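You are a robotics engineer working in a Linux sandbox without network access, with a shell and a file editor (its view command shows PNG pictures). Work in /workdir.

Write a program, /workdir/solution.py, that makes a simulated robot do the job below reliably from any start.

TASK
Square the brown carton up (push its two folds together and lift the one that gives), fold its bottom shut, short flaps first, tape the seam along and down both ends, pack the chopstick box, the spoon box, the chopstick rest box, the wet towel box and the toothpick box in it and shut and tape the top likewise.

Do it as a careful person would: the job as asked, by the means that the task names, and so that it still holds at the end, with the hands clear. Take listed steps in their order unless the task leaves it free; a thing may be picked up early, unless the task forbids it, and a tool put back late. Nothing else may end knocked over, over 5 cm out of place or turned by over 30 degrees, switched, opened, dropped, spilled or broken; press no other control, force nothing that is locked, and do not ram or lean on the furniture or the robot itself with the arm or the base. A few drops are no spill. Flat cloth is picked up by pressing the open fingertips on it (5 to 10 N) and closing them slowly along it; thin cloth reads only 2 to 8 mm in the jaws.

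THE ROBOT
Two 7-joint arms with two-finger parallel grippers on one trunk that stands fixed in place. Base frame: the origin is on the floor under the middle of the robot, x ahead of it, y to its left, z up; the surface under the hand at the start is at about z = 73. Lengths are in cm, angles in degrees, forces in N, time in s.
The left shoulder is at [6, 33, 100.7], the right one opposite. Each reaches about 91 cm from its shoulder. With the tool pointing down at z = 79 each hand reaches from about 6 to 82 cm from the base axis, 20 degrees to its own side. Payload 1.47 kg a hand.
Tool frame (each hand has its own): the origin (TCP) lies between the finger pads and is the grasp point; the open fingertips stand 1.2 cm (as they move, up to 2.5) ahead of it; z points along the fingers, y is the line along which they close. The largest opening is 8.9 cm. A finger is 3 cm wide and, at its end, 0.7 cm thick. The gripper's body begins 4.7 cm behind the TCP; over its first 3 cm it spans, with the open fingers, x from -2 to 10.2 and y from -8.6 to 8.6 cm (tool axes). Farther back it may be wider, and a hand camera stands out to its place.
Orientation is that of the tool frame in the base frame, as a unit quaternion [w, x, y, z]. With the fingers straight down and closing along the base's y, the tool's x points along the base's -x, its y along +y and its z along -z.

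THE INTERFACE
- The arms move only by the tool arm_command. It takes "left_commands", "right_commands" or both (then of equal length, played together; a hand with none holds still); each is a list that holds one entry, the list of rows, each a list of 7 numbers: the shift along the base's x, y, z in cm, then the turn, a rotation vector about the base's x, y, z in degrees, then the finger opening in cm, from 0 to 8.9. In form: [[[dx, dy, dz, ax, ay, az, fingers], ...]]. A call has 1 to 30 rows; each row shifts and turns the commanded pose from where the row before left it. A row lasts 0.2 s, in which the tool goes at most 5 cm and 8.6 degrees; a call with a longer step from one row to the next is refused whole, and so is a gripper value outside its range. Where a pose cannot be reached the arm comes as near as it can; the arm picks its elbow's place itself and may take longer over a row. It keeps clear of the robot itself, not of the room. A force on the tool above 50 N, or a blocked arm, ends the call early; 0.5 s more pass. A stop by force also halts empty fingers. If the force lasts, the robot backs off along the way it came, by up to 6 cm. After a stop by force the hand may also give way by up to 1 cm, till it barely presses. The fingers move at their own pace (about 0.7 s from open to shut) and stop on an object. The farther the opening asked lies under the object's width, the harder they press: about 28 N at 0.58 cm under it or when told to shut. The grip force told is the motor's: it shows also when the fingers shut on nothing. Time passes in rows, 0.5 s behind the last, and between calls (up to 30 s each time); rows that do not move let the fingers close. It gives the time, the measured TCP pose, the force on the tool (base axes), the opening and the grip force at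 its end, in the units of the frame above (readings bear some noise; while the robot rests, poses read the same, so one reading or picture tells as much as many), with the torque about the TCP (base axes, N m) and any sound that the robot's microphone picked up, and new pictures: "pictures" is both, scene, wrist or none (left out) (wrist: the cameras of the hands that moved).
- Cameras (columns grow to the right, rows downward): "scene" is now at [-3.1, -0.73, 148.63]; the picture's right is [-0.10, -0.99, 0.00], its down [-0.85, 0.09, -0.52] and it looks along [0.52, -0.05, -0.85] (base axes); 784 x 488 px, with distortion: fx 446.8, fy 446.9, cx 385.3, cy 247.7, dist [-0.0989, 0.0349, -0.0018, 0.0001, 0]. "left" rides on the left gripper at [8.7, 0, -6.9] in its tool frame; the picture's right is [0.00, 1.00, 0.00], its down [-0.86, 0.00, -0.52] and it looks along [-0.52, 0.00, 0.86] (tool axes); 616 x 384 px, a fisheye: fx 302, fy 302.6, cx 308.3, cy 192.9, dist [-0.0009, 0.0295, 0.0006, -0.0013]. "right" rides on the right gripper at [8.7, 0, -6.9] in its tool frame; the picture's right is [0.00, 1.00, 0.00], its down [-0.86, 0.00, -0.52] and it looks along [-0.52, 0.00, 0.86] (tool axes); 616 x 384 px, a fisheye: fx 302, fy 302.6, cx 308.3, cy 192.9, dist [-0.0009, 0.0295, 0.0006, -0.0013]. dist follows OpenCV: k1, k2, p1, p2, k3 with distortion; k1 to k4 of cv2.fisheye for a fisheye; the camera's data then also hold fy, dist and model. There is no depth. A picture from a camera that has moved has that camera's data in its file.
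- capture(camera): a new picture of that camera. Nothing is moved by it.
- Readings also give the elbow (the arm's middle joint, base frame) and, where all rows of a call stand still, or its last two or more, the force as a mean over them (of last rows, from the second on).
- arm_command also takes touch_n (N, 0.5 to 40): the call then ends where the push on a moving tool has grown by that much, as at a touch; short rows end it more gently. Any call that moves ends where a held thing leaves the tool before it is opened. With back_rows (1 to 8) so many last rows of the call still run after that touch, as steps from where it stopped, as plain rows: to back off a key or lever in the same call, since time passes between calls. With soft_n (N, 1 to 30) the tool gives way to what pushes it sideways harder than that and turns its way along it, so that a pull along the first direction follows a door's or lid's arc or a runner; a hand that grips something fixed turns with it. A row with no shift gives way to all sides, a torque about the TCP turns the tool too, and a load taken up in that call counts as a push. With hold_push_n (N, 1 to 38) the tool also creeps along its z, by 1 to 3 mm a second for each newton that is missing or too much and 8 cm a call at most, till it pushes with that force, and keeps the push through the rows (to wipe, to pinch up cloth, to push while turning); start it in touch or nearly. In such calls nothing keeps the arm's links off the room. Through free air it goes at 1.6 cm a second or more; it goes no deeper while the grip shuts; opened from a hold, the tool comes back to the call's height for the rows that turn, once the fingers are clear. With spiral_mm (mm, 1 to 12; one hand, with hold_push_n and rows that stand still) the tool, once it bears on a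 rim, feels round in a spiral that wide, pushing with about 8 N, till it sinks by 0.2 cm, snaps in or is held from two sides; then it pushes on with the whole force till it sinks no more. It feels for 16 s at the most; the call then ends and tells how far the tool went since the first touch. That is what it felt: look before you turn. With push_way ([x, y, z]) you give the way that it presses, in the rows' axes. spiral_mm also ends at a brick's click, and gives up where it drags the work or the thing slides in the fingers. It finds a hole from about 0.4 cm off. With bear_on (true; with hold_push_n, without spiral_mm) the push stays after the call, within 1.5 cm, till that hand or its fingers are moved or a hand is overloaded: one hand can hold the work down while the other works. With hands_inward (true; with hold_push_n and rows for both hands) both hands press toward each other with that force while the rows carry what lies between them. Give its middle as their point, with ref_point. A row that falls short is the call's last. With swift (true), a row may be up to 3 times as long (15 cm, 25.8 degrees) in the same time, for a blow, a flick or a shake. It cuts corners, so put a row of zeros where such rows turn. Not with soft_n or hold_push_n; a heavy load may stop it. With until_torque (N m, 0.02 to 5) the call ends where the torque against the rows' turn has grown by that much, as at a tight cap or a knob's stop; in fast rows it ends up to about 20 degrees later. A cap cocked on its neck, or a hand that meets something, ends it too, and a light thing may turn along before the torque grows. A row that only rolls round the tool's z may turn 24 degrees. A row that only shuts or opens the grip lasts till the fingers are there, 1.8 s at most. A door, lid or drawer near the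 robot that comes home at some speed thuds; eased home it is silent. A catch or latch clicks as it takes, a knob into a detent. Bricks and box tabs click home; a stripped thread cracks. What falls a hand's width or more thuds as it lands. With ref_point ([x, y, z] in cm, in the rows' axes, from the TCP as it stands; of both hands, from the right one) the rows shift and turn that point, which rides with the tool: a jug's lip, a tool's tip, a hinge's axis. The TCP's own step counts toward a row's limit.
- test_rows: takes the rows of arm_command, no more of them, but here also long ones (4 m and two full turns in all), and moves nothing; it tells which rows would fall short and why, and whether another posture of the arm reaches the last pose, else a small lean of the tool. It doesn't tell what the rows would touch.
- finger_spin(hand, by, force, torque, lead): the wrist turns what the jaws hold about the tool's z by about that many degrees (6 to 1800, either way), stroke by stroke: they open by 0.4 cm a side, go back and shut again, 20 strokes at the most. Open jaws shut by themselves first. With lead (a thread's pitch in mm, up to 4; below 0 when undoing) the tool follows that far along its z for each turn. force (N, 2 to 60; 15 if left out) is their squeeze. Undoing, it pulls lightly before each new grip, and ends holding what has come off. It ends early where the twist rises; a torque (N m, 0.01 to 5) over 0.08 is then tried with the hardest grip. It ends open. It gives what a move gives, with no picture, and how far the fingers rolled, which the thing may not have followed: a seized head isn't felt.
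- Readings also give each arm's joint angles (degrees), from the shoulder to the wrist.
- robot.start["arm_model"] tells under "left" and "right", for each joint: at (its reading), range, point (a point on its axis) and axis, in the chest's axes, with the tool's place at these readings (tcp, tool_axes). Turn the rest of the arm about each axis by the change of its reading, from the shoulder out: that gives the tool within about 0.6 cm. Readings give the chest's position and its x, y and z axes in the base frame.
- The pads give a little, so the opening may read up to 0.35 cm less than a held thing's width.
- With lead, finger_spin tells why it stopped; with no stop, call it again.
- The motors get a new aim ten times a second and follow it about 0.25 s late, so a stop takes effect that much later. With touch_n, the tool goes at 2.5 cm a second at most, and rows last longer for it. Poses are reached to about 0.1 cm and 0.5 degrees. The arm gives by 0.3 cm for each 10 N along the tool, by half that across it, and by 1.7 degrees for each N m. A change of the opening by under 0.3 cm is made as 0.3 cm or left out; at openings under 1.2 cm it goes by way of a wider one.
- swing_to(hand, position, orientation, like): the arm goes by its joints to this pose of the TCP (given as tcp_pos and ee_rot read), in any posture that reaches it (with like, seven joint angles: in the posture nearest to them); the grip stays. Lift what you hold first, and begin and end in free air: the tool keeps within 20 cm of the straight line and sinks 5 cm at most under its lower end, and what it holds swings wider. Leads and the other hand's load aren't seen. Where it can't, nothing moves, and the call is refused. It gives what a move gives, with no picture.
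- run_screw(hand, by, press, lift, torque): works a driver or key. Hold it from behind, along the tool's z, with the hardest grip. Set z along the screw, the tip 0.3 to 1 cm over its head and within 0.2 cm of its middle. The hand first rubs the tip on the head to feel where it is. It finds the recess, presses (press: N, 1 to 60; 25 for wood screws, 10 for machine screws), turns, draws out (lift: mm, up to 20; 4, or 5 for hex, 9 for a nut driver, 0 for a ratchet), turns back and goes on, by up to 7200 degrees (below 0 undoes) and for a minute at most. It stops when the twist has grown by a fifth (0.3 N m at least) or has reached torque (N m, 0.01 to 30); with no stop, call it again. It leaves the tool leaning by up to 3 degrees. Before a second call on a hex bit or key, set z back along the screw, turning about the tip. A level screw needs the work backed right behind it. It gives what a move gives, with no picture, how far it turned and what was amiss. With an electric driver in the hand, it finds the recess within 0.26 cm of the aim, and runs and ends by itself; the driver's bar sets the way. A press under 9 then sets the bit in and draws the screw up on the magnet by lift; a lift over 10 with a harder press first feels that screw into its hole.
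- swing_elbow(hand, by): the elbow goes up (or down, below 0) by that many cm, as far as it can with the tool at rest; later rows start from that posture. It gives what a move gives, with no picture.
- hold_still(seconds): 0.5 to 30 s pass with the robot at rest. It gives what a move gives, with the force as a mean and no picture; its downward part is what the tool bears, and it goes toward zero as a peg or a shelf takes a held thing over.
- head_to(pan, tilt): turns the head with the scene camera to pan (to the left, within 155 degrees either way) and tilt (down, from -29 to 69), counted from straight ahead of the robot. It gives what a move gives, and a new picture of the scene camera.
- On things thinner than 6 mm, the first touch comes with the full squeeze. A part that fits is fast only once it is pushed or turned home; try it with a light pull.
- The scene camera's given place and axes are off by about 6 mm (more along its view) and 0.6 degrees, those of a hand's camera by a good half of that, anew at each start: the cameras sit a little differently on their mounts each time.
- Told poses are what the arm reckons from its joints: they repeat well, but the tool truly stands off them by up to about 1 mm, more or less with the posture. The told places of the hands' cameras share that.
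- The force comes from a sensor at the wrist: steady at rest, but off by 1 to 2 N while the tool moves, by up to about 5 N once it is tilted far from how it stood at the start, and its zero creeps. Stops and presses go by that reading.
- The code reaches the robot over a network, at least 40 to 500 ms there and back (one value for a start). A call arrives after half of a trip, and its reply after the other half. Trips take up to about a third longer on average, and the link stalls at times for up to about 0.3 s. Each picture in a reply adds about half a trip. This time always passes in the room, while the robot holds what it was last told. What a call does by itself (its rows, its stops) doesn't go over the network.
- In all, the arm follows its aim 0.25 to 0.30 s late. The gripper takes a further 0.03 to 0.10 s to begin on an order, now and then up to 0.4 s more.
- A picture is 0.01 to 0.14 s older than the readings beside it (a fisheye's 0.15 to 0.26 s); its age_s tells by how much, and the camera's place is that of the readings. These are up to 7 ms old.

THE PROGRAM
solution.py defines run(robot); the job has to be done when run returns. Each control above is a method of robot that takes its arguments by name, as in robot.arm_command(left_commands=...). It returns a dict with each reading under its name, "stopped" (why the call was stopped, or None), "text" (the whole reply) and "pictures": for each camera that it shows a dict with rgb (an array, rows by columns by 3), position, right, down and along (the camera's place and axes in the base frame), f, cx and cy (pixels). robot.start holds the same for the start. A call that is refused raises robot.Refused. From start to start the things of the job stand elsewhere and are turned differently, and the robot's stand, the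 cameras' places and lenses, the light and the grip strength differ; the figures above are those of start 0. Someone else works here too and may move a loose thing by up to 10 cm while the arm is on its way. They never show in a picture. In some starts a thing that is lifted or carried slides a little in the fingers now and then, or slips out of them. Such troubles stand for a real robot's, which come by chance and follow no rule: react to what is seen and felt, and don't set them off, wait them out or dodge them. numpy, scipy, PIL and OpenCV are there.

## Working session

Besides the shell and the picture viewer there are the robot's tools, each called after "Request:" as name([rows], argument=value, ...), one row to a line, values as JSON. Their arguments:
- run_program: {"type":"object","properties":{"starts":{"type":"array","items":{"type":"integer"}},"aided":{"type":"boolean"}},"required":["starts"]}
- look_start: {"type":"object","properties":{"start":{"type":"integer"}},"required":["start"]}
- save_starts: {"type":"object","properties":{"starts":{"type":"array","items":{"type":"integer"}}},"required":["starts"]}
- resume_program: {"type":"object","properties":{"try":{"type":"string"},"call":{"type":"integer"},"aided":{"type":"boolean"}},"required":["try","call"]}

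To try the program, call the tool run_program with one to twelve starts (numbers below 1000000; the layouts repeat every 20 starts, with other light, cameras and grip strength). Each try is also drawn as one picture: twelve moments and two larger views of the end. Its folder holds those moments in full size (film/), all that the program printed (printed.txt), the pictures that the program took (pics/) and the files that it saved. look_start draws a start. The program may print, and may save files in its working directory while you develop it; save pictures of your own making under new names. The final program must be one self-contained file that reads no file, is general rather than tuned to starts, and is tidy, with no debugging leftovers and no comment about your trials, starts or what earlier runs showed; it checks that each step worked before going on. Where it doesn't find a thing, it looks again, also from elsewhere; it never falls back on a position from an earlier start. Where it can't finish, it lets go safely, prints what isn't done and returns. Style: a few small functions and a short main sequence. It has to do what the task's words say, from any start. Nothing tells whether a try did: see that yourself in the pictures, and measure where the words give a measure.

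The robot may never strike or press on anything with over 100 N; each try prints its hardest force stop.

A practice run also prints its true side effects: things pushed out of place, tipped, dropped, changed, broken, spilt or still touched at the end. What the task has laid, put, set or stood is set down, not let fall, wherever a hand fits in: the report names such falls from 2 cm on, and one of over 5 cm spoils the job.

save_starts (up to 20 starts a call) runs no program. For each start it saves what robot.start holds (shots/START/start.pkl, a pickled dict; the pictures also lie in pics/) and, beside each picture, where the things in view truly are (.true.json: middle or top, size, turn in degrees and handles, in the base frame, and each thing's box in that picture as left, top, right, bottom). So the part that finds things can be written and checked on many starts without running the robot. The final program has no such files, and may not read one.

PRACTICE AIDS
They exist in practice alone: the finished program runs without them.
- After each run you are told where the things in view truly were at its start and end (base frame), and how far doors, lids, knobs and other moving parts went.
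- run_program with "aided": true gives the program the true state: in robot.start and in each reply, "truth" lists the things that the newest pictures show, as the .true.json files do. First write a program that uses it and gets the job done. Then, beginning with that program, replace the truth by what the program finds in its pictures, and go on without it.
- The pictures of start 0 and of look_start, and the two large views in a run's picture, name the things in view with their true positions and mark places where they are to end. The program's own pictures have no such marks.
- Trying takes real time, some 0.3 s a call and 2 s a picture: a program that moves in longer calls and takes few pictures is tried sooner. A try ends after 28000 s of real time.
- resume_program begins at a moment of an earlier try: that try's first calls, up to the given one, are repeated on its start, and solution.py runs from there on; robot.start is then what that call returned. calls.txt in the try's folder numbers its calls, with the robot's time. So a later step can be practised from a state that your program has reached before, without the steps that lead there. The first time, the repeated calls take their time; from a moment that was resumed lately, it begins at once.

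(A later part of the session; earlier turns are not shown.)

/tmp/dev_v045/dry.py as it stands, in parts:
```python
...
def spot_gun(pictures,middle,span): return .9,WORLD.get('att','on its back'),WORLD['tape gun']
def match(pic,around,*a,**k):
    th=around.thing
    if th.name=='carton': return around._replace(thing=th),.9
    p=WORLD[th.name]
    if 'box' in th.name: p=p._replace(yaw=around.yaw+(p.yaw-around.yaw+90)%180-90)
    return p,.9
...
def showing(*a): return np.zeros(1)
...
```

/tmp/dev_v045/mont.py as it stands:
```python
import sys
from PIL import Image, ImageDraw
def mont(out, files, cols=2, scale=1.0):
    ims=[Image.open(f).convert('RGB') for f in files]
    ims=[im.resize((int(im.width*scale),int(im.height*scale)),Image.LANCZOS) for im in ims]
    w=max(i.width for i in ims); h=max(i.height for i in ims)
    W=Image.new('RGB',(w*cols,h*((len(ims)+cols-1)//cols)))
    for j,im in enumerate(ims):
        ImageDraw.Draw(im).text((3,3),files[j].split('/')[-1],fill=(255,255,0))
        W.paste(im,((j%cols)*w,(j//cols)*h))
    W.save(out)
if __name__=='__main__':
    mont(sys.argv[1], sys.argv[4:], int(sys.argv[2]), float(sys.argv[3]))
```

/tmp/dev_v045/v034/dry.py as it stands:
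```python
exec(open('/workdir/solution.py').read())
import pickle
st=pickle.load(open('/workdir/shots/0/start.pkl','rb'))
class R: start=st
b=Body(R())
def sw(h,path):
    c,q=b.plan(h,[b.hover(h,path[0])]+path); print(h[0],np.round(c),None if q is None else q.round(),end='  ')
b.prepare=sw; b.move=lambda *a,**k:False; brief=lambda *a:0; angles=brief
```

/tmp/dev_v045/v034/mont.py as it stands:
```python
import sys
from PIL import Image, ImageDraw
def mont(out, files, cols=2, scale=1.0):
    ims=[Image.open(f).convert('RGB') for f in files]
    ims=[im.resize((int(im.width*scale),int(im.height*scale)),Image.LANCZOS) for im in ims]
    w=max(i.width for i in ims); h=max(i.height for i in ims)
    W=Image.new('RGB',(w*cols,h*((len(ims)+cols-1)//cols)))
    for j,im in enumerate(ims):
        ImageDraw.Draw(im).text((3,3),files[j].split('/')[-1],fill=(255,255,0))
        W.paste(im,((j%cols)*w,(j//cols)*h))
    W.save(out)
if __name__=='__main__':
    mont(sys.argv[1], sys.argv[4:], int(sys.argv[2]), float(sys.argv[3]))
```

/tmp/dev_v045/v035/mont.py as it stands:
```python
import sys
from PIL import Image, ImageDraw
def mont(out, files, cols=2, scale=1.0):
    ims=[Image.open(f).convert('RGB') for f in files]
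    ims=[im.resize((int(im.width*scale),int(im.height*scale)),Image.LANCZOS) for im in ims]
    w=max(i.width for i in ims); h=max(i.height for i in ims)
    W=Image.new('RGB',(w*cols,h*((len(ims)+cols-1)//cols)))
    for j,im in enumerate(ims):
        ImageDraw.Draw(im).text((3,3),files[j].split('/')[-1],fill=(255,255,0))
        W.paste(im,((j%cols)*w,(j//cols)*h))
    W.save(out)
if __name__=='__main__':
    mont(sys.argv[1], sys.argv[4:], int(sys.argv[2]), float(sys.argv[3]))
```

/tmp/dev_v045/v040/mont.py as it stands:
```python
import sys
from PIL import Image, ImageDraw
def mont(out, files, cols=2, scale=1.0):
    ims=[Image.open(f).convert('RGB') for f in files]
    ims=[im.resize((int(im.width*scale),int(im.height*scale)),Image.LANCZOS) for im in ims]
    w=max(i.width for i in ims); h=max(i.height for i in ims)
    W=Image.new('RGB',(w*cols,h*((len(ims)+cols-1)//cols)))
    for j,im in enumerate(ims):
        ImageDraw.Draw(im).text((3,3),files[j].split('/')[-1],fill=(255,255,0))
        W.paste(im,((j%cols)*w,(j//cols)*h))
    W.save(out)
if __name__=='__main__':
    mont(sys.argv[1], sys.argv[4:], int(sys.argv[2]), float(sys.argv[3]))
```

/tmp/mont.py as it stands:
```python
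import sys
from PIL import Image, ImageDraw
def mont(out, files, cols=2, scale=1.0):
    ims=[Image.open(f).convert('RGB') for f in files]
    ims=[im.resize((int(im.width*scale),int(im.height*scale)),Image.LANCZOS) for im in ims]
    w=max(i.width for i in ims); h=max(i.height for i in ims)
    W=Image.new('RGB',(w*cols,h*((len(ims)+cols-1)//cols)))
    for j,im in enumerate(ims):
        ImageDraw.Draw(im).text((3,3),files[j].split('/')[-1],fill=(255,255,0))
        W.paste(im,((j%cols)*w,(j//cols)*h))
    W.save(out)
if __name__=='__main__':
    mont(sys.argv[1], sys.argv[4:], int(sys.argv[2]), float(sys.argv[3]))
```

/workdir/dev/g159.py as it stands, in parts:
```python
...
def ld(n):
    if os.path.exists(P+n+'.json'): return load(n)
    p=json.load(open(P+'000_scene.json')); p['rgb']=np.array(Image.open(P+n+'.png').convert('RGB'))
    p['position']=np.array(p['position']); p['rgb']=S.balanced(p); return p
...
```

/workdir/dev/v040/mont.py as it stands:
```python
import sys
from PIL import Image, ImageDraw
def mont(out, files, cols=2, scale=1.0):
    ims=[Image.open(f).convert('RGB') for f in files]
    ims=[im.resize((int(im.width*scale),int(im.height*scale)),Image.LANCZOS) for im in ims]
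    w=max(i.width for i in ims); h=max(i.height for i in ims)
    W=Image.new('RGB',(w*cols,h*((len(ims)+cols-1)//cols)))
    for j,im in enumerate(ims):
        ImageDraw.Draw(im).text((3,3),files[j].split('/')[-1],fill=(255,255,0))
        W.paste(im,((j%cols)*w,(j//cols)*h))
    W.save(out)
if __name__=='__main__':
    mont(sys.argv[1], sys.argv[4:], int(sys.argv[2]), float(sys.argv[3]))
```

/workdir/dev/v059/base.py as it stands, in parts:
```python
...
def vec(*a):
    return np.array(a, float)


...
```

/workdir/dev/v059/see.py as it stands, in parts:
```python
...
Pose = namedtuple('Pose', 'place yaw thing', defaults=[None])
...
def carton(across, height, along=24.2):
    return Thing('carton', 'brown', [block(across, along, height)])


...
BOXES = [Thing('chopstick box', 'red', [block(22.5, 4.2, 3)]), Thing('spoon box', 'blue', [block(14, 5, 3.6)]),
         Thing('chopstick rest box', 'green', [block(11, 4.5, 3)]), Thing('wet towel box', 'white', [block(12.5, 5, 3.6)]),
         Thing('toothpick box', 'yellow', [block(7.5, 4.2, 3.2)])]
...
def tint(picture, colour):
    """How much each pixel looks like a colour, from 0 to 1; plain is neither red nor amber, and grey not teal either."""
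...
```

View /workdir/runs/063_start166/film.png

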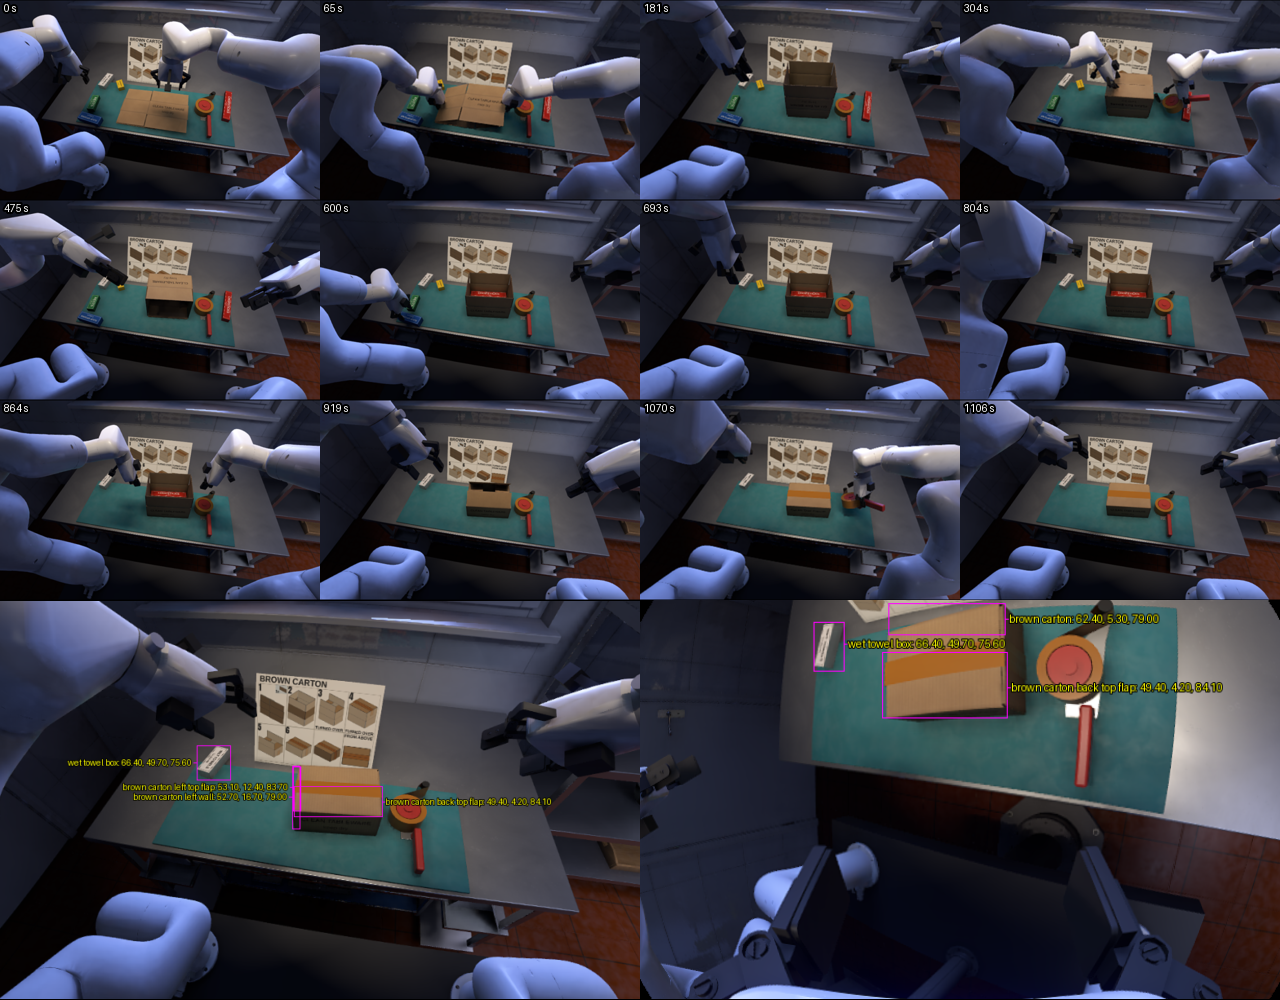

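```bash
cd /workdir; P=runs/063_start166/pics; python3 dev/mont.py v/a.png 4 .62 $P/377_right.png $P/379_scene.png $P/383_left.png $P/388_left.png $P/401_right.png $P/403_scene.png $P/407_left.png $P/412_right.png $P/417_right.png $P/420_right.png $P/423_right.png $P/425_scene.png $P/435_right.png $P/440_right.png $P/446_right.png $P/470_right.png; P=runs/063_start181/pics; python3 dev/mont.py v/b.png 2 1 $P/545_scene.png $P/551_right.png $P/558_scene.png $P/570_scene.png; tail -32 runs/063_start181/calls.txt | tr '\n' ';'
```

```text
501 1064.4 s capture;502 1066.8 s arm_command;503 1068.0 s hold_still;504 1068.2 s capture;505 1071.4 s arm_command;506 1071.6 s capture;507 1076.5 s arm_command;508 1078.4 s arm_command;509 1081.0 s arm_command;510 1082.5 s arm_command;511 1083.7 s hold_still;512 1083.8 s capture;513 1090.8 s arm_command;514 1095.0 s arm_command;515 1096.4 s arm_command;516 1098.2 s arm_command;517 1099.5 s arm_command;518 1103.4 s arm_command;519 1103.6 s capture;520 1107.3 s arm_command;521 1107.5 s capture;522 1110.4 s arm_command;523 1110.5 s capture;524 1113.6 s arm_command;525 1113.7 s capture;526 1116.4 s arm_command;527 1116.6 s capture;528 1119.6 s arm_command;529 1119.7 s capture;530 1122.4 s arm_command;531 1122.6 s capture;532 1125.3 s arm_command;
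```

View /workdir/v/a.png

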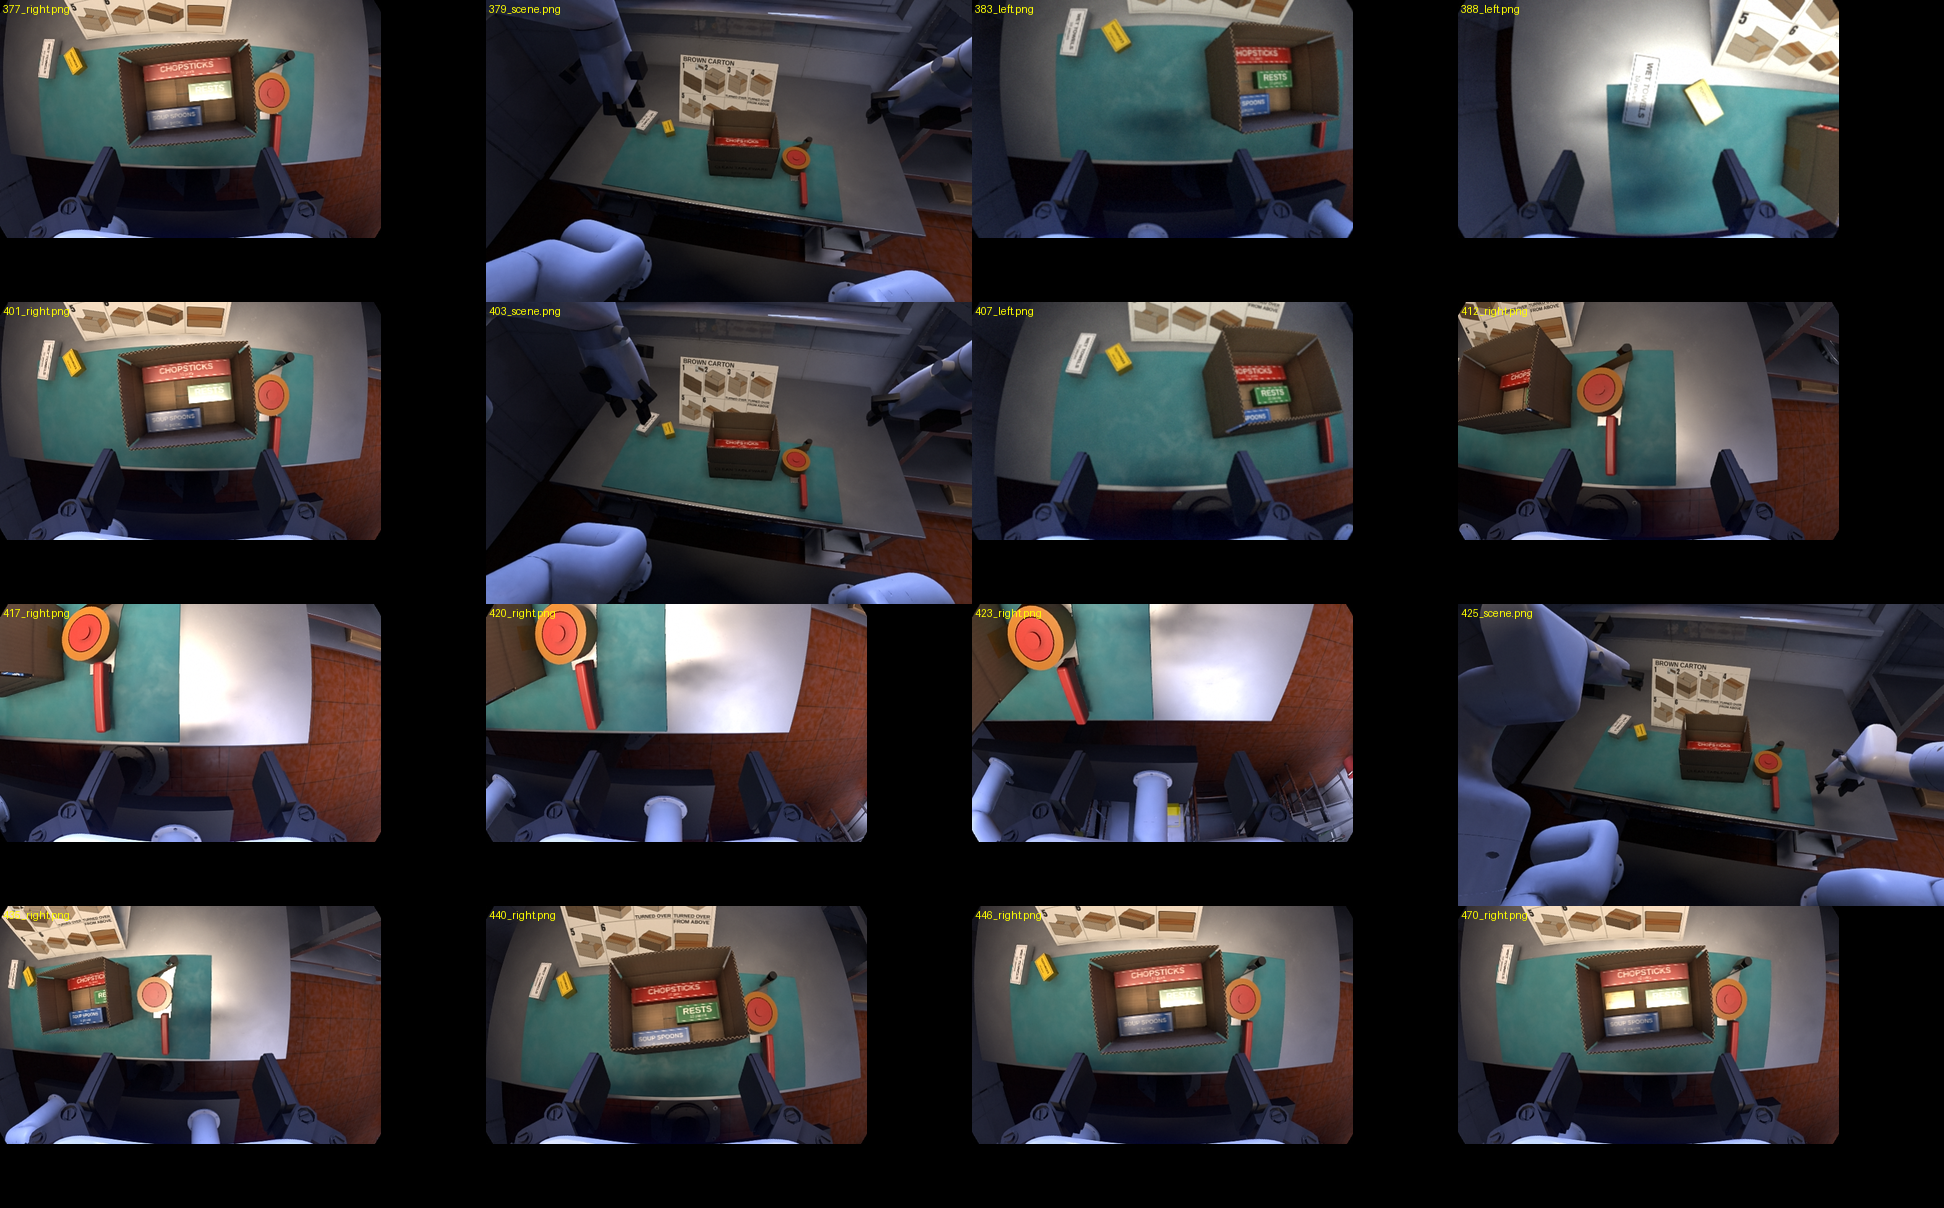

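View /workdir/v/b.png

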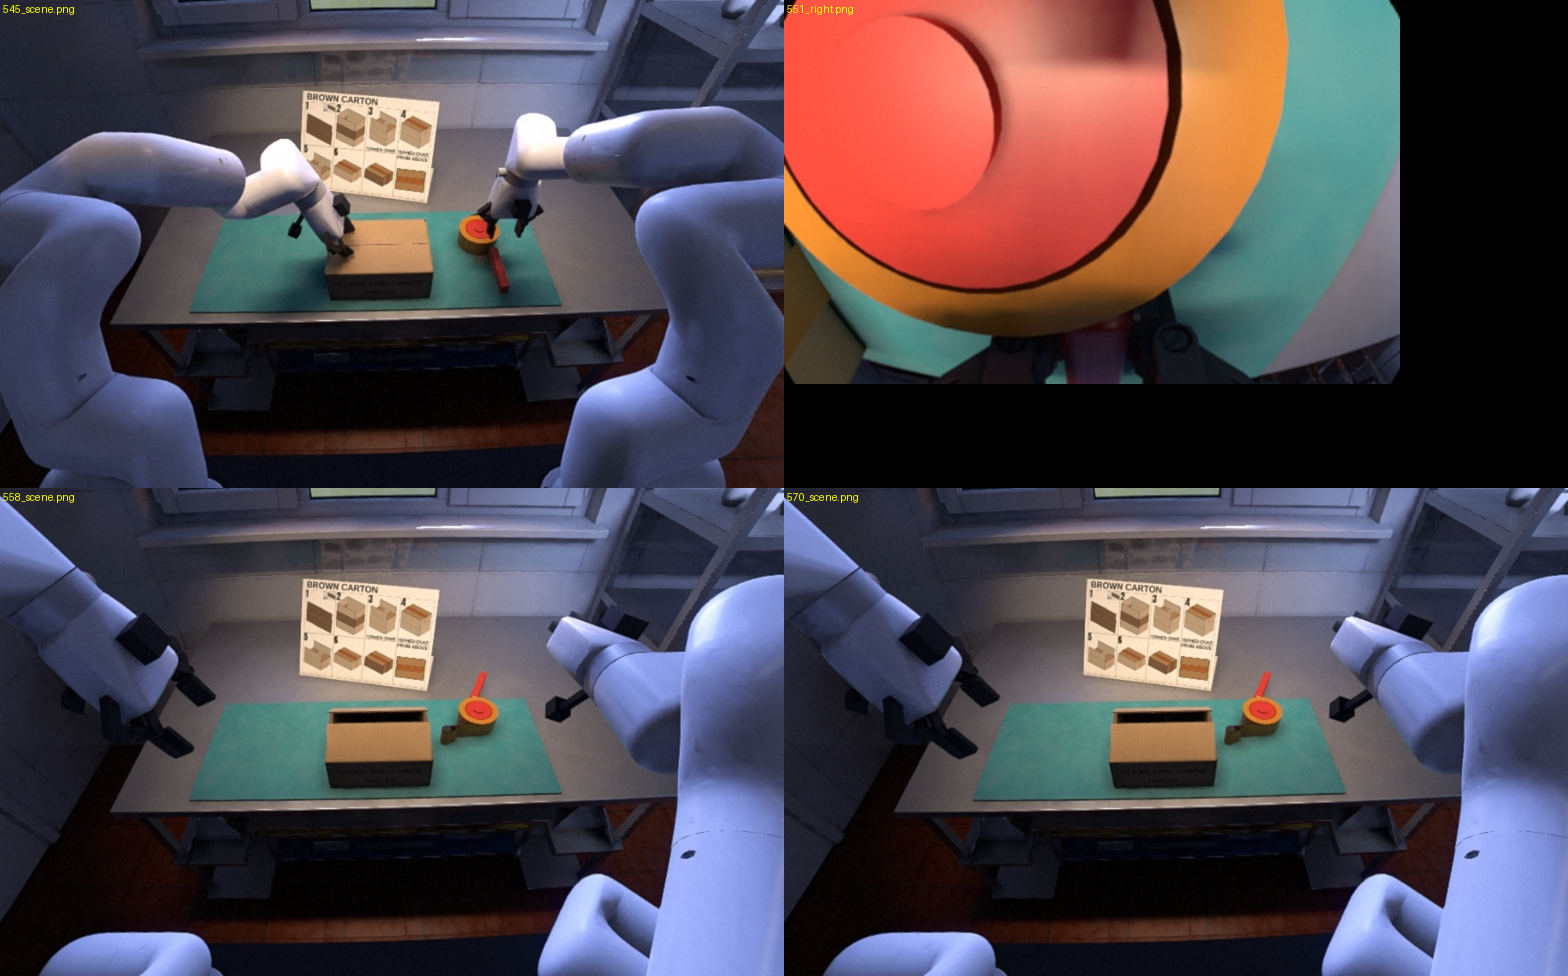

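```bash
cd /workdir; cat > dev/g166.py <<'E'
exec(open('dev/g159.py').read().split('b=S.match')[0])
P='runs/063_start166/pics/'
board=S.Pose(S.vec(49.8,11.5,S.BOARD),0,S.MAT); box=S.BOXES[3]
car=S.Pose(S.vec(53.7,4.6,S.BOARD),5,S.carton(16,5,23))
for n in ('377_right','401_right','440_right','446_right'): print(n,S.showing(ld(n),'white',car).sum())
for names in (['379_scene','383_left'],['403_scene','407_left','412_right']):
    pics=[ld(n) for n in names]
    poses=[S.match(p,board._replace(thing=box),span=(24,58),turns=range(-90,90,6))[0] for p in pics]+[S.Pose(S.vec(66.4,49.7,S.BOARD),-12,box)]
    for q in poses: print(names[0],q.place,q.yaw,[round(float(S.match(p,q,(4,4),(-6,0,6))[1]),2) for p in pics])
rows=[np.hstack([np.uint8(255*S.tint(ld(n),'white'))[:384,:616] for n in r]) for r in (['379_scene','383_left','388_left'],['407_left','412_right','423_right'])]
Image.fromarray(np.vstack(rows)).save('v/a.png')
P='runs/063_start181/pics/'
print(S.spot_gun([ld('558_scene')],S.vec(75.9,1,S.BOARD),(32,58))[:2],S.spot_gun([ld('558_scene')],S.vec(75.9,1,S.BOARD),(32,58))[2][:2])
E
python3 dev/g166.py; sed -n 1,200p dev/dry.py | head -90
```

```text
377_right 0.0
401_right 0.0
440_right 33.0
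446_right 0.0
379_scene [66.3 49.5 73.8] -6 [0.24, 0.32]
379_scene [65.8 49.  73.8] -12 [0.23, 0.33]
379_scene [66.4 49.7 73.8] -12 [0.24, 0.33]
403_scene [69.3 27.5 73.8] -90 [0.23, 0.19, 0.0]
403_scene [66.3 48.5 73.8] -12 [0.17, 0.3, 0.0]
403_scene [ 41.8 -36.5  73.8] 0 [0.05, 0.04, 0.43]
403_scene [66.4 49.7 73.8] -12 [0.16, 0.3, 0.0]
(np.float32(0.85860336), 'on its back') (array([ 81.9, -28. ,  73.8]), 156)
import sys,pickle,os,time; sys.path.insert(0,'/workdir/dev')
from truth import truth_of
os.system('OUT=/tmp/sol_%d.py sh /workdir/dev/mk.sh'%os.getpid())
exec(open('/tmp/sol_%d.py'%os.getpid()).read())
VERB=os.environ.get('V')
class Fake:
    class Refused(Exception): pass
    def __init__(s,n):
        s.start=pickle.load(open(f'/workdir/shots/{n}/start.pkl','rb')); s.arms={h:Arm(s.start,h) for h in HANDS}
        s.q={h:np.array([s.start[h+'_joint angles']],float) for h in HANDS}; s.cmd={h:[x[0] for x in s.arms[h].forward(s.q[h])[:2]] for h in HANDS}; s.w={h:8.9 for h in HANDS}
    def reply(s):
        r={'stopped':None,'heard':'rip','t':0}
        for h in HANDS:
            p,R=s.cmd[h]; r[h+'_tcp_pos']=p; r[h+'_ee_rot']=np.roll(Rotation.from_matrix(R).as_quat(),1); r[h+'_joint angles']=s.q[h][0]; r[h+'_width']=max(s.w[h],2.2); r[h+'_contact_force']=vec(0,15*SIDE[h],0)
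        return r
    def arm_command(s,**k):
        for h in HANDS:
            worst=None
            for row in k.get(h+'_commands',[[]])[0]:
                p,R=s.cmd[h]; s.cmd[h]=[p+row[:3],Rotation.from_rotvec(row[3:6],degrees=True).as_matrix()@R]; s.w[h]=row[6]
                q0=s.q[h]; q,ok=s.arms[h].inverse(s.cmd[h],q0,4)
                if not ok[0]: q,ok=s.arms[h].inverse(s.cmd[h],q,12)
                s.q[h]=q; t,T,P,_=s.arms[h].forward(q); e=np.linalg.norm(t[0]-s.cmd[h][0]); d=np.abs(q-q0).max(); a=s.arms[h]
                margin=np.minimum(q[0]-a.range[:,0],a.range[:,1]-q[0]).min()
                bad=(not ok[0])*100+e+(d>30)*d+(margin<4)*1+(P[0,3,2]<95)*1
                if VERB and VERB in STEP[0]: print('     ',h[0],s.cmd[h][0],q[0].round(),round(d))
                if bad>.9 and (worst is None or bad>worst[0]): worst=(bad,s.cmd[h][0],q[0].round(),round(e,1),round(d),round(margin),P[0,3,2].round())
            if worst:
                f=sys._getframe(); names=[]
                while f and f.f_code.co_name!='attempt': names.append(f'{f.f_code.co_name}:{f.f_lineno}'); f=f.f_back
                print('  !',STEP[0],h,[n for n in names[1:] if not n.startswith(('move','go:'))][:2],*worst[1:])
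        return s.reply()
    def swing_to(s,hand,like,**k):
        s.q[hand]=np.array([like]); s.cmd[hand]=[x[0] for x in s.arms[hand].forward(s.q[hand])[:2]]; return s.reply()
    def hold_still(s,seconds): return s.reply()
STEP=['start']; WORLD={}
def dbg(b,tag,*a):
    if tag=='swing' and a[1]>30: print('  cost',STEP[0],*a)
def AID(b,p,t=0): return p
def require(c,t):
    if not c and 'reach' in t: raise OutOfReach(t)
def spot_gun(pictures,middle,span): return .9,WORLD.get('att','on its back'),WORLD['tape gun']
def match(pic,around,*a,**k):
    th=around.thing
    if th.name=='carton': return around._replace(thing=th),.9
    p=WORLD[th.name]
    if 'box' in th.name: p=p._replace(yaw=around.yaw+(p.yaw-around.yaw+90)%180-90)
    return p,.9
def fit(pic,pose): return pose,.9
def roller_in_hand(b): return np.zeros(3)
Body.holds=lambda s,h: h=='right' and sys._getframe(1).f_code.co_name=='lay_strip'
def moved(*a): return False
_taped=taped
def taped(*a):
    with np.errstate(all='ignore'): _taped(*a)
    return True
def showing(*a): return np.zeros(1)
def look(self,c):
    self.seen[c]=self.robot.start['pictures'][c]; return self.seen[c]
Body.look=look
def press(self,hand,way,force,stiffness=25,most=2,rest=0): self.nudge(hand,way*most/4); return most/4
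Body.press=press
_att=attempt
def attempt(body,step,*args):
    STEP[0]=step.__name__+' '+(label(args[0]) if args and isinstance(args[0],Thing) else label(args[0].thing) if args else '')
    if os.environ.get('ONLY') and step.__name__ not in os.environ['ONLY'].split(',')+['look_round']: return
    try: return step(body,*args)
    except Trouble as t: print('  TROUBLE',STEP[0],t); body.retire(*HANDS)
def setup(n):
    r=Fake(n); b=Body(r); b.state['truth']=[dict(t,name=k) for k,t in truth_of(n).items()]
    WORLD['board']=true_pose(b,MAT); WORLD['tape gun']=true_pose(b,GUN) or Pose(WORLD['board'].place+vec(-4.3,-31.2,0),0,GUN)
    for x in BOXES: WORLD[x.name]=true_pose(b,x)
    return r
if __name__=='__main__':
  for n in map(int,sys.argv[1:]):
    t=time.time(); print('layout',n); r=setup(n); run(r); print('   %.0f s'%(time.time()-t))
```

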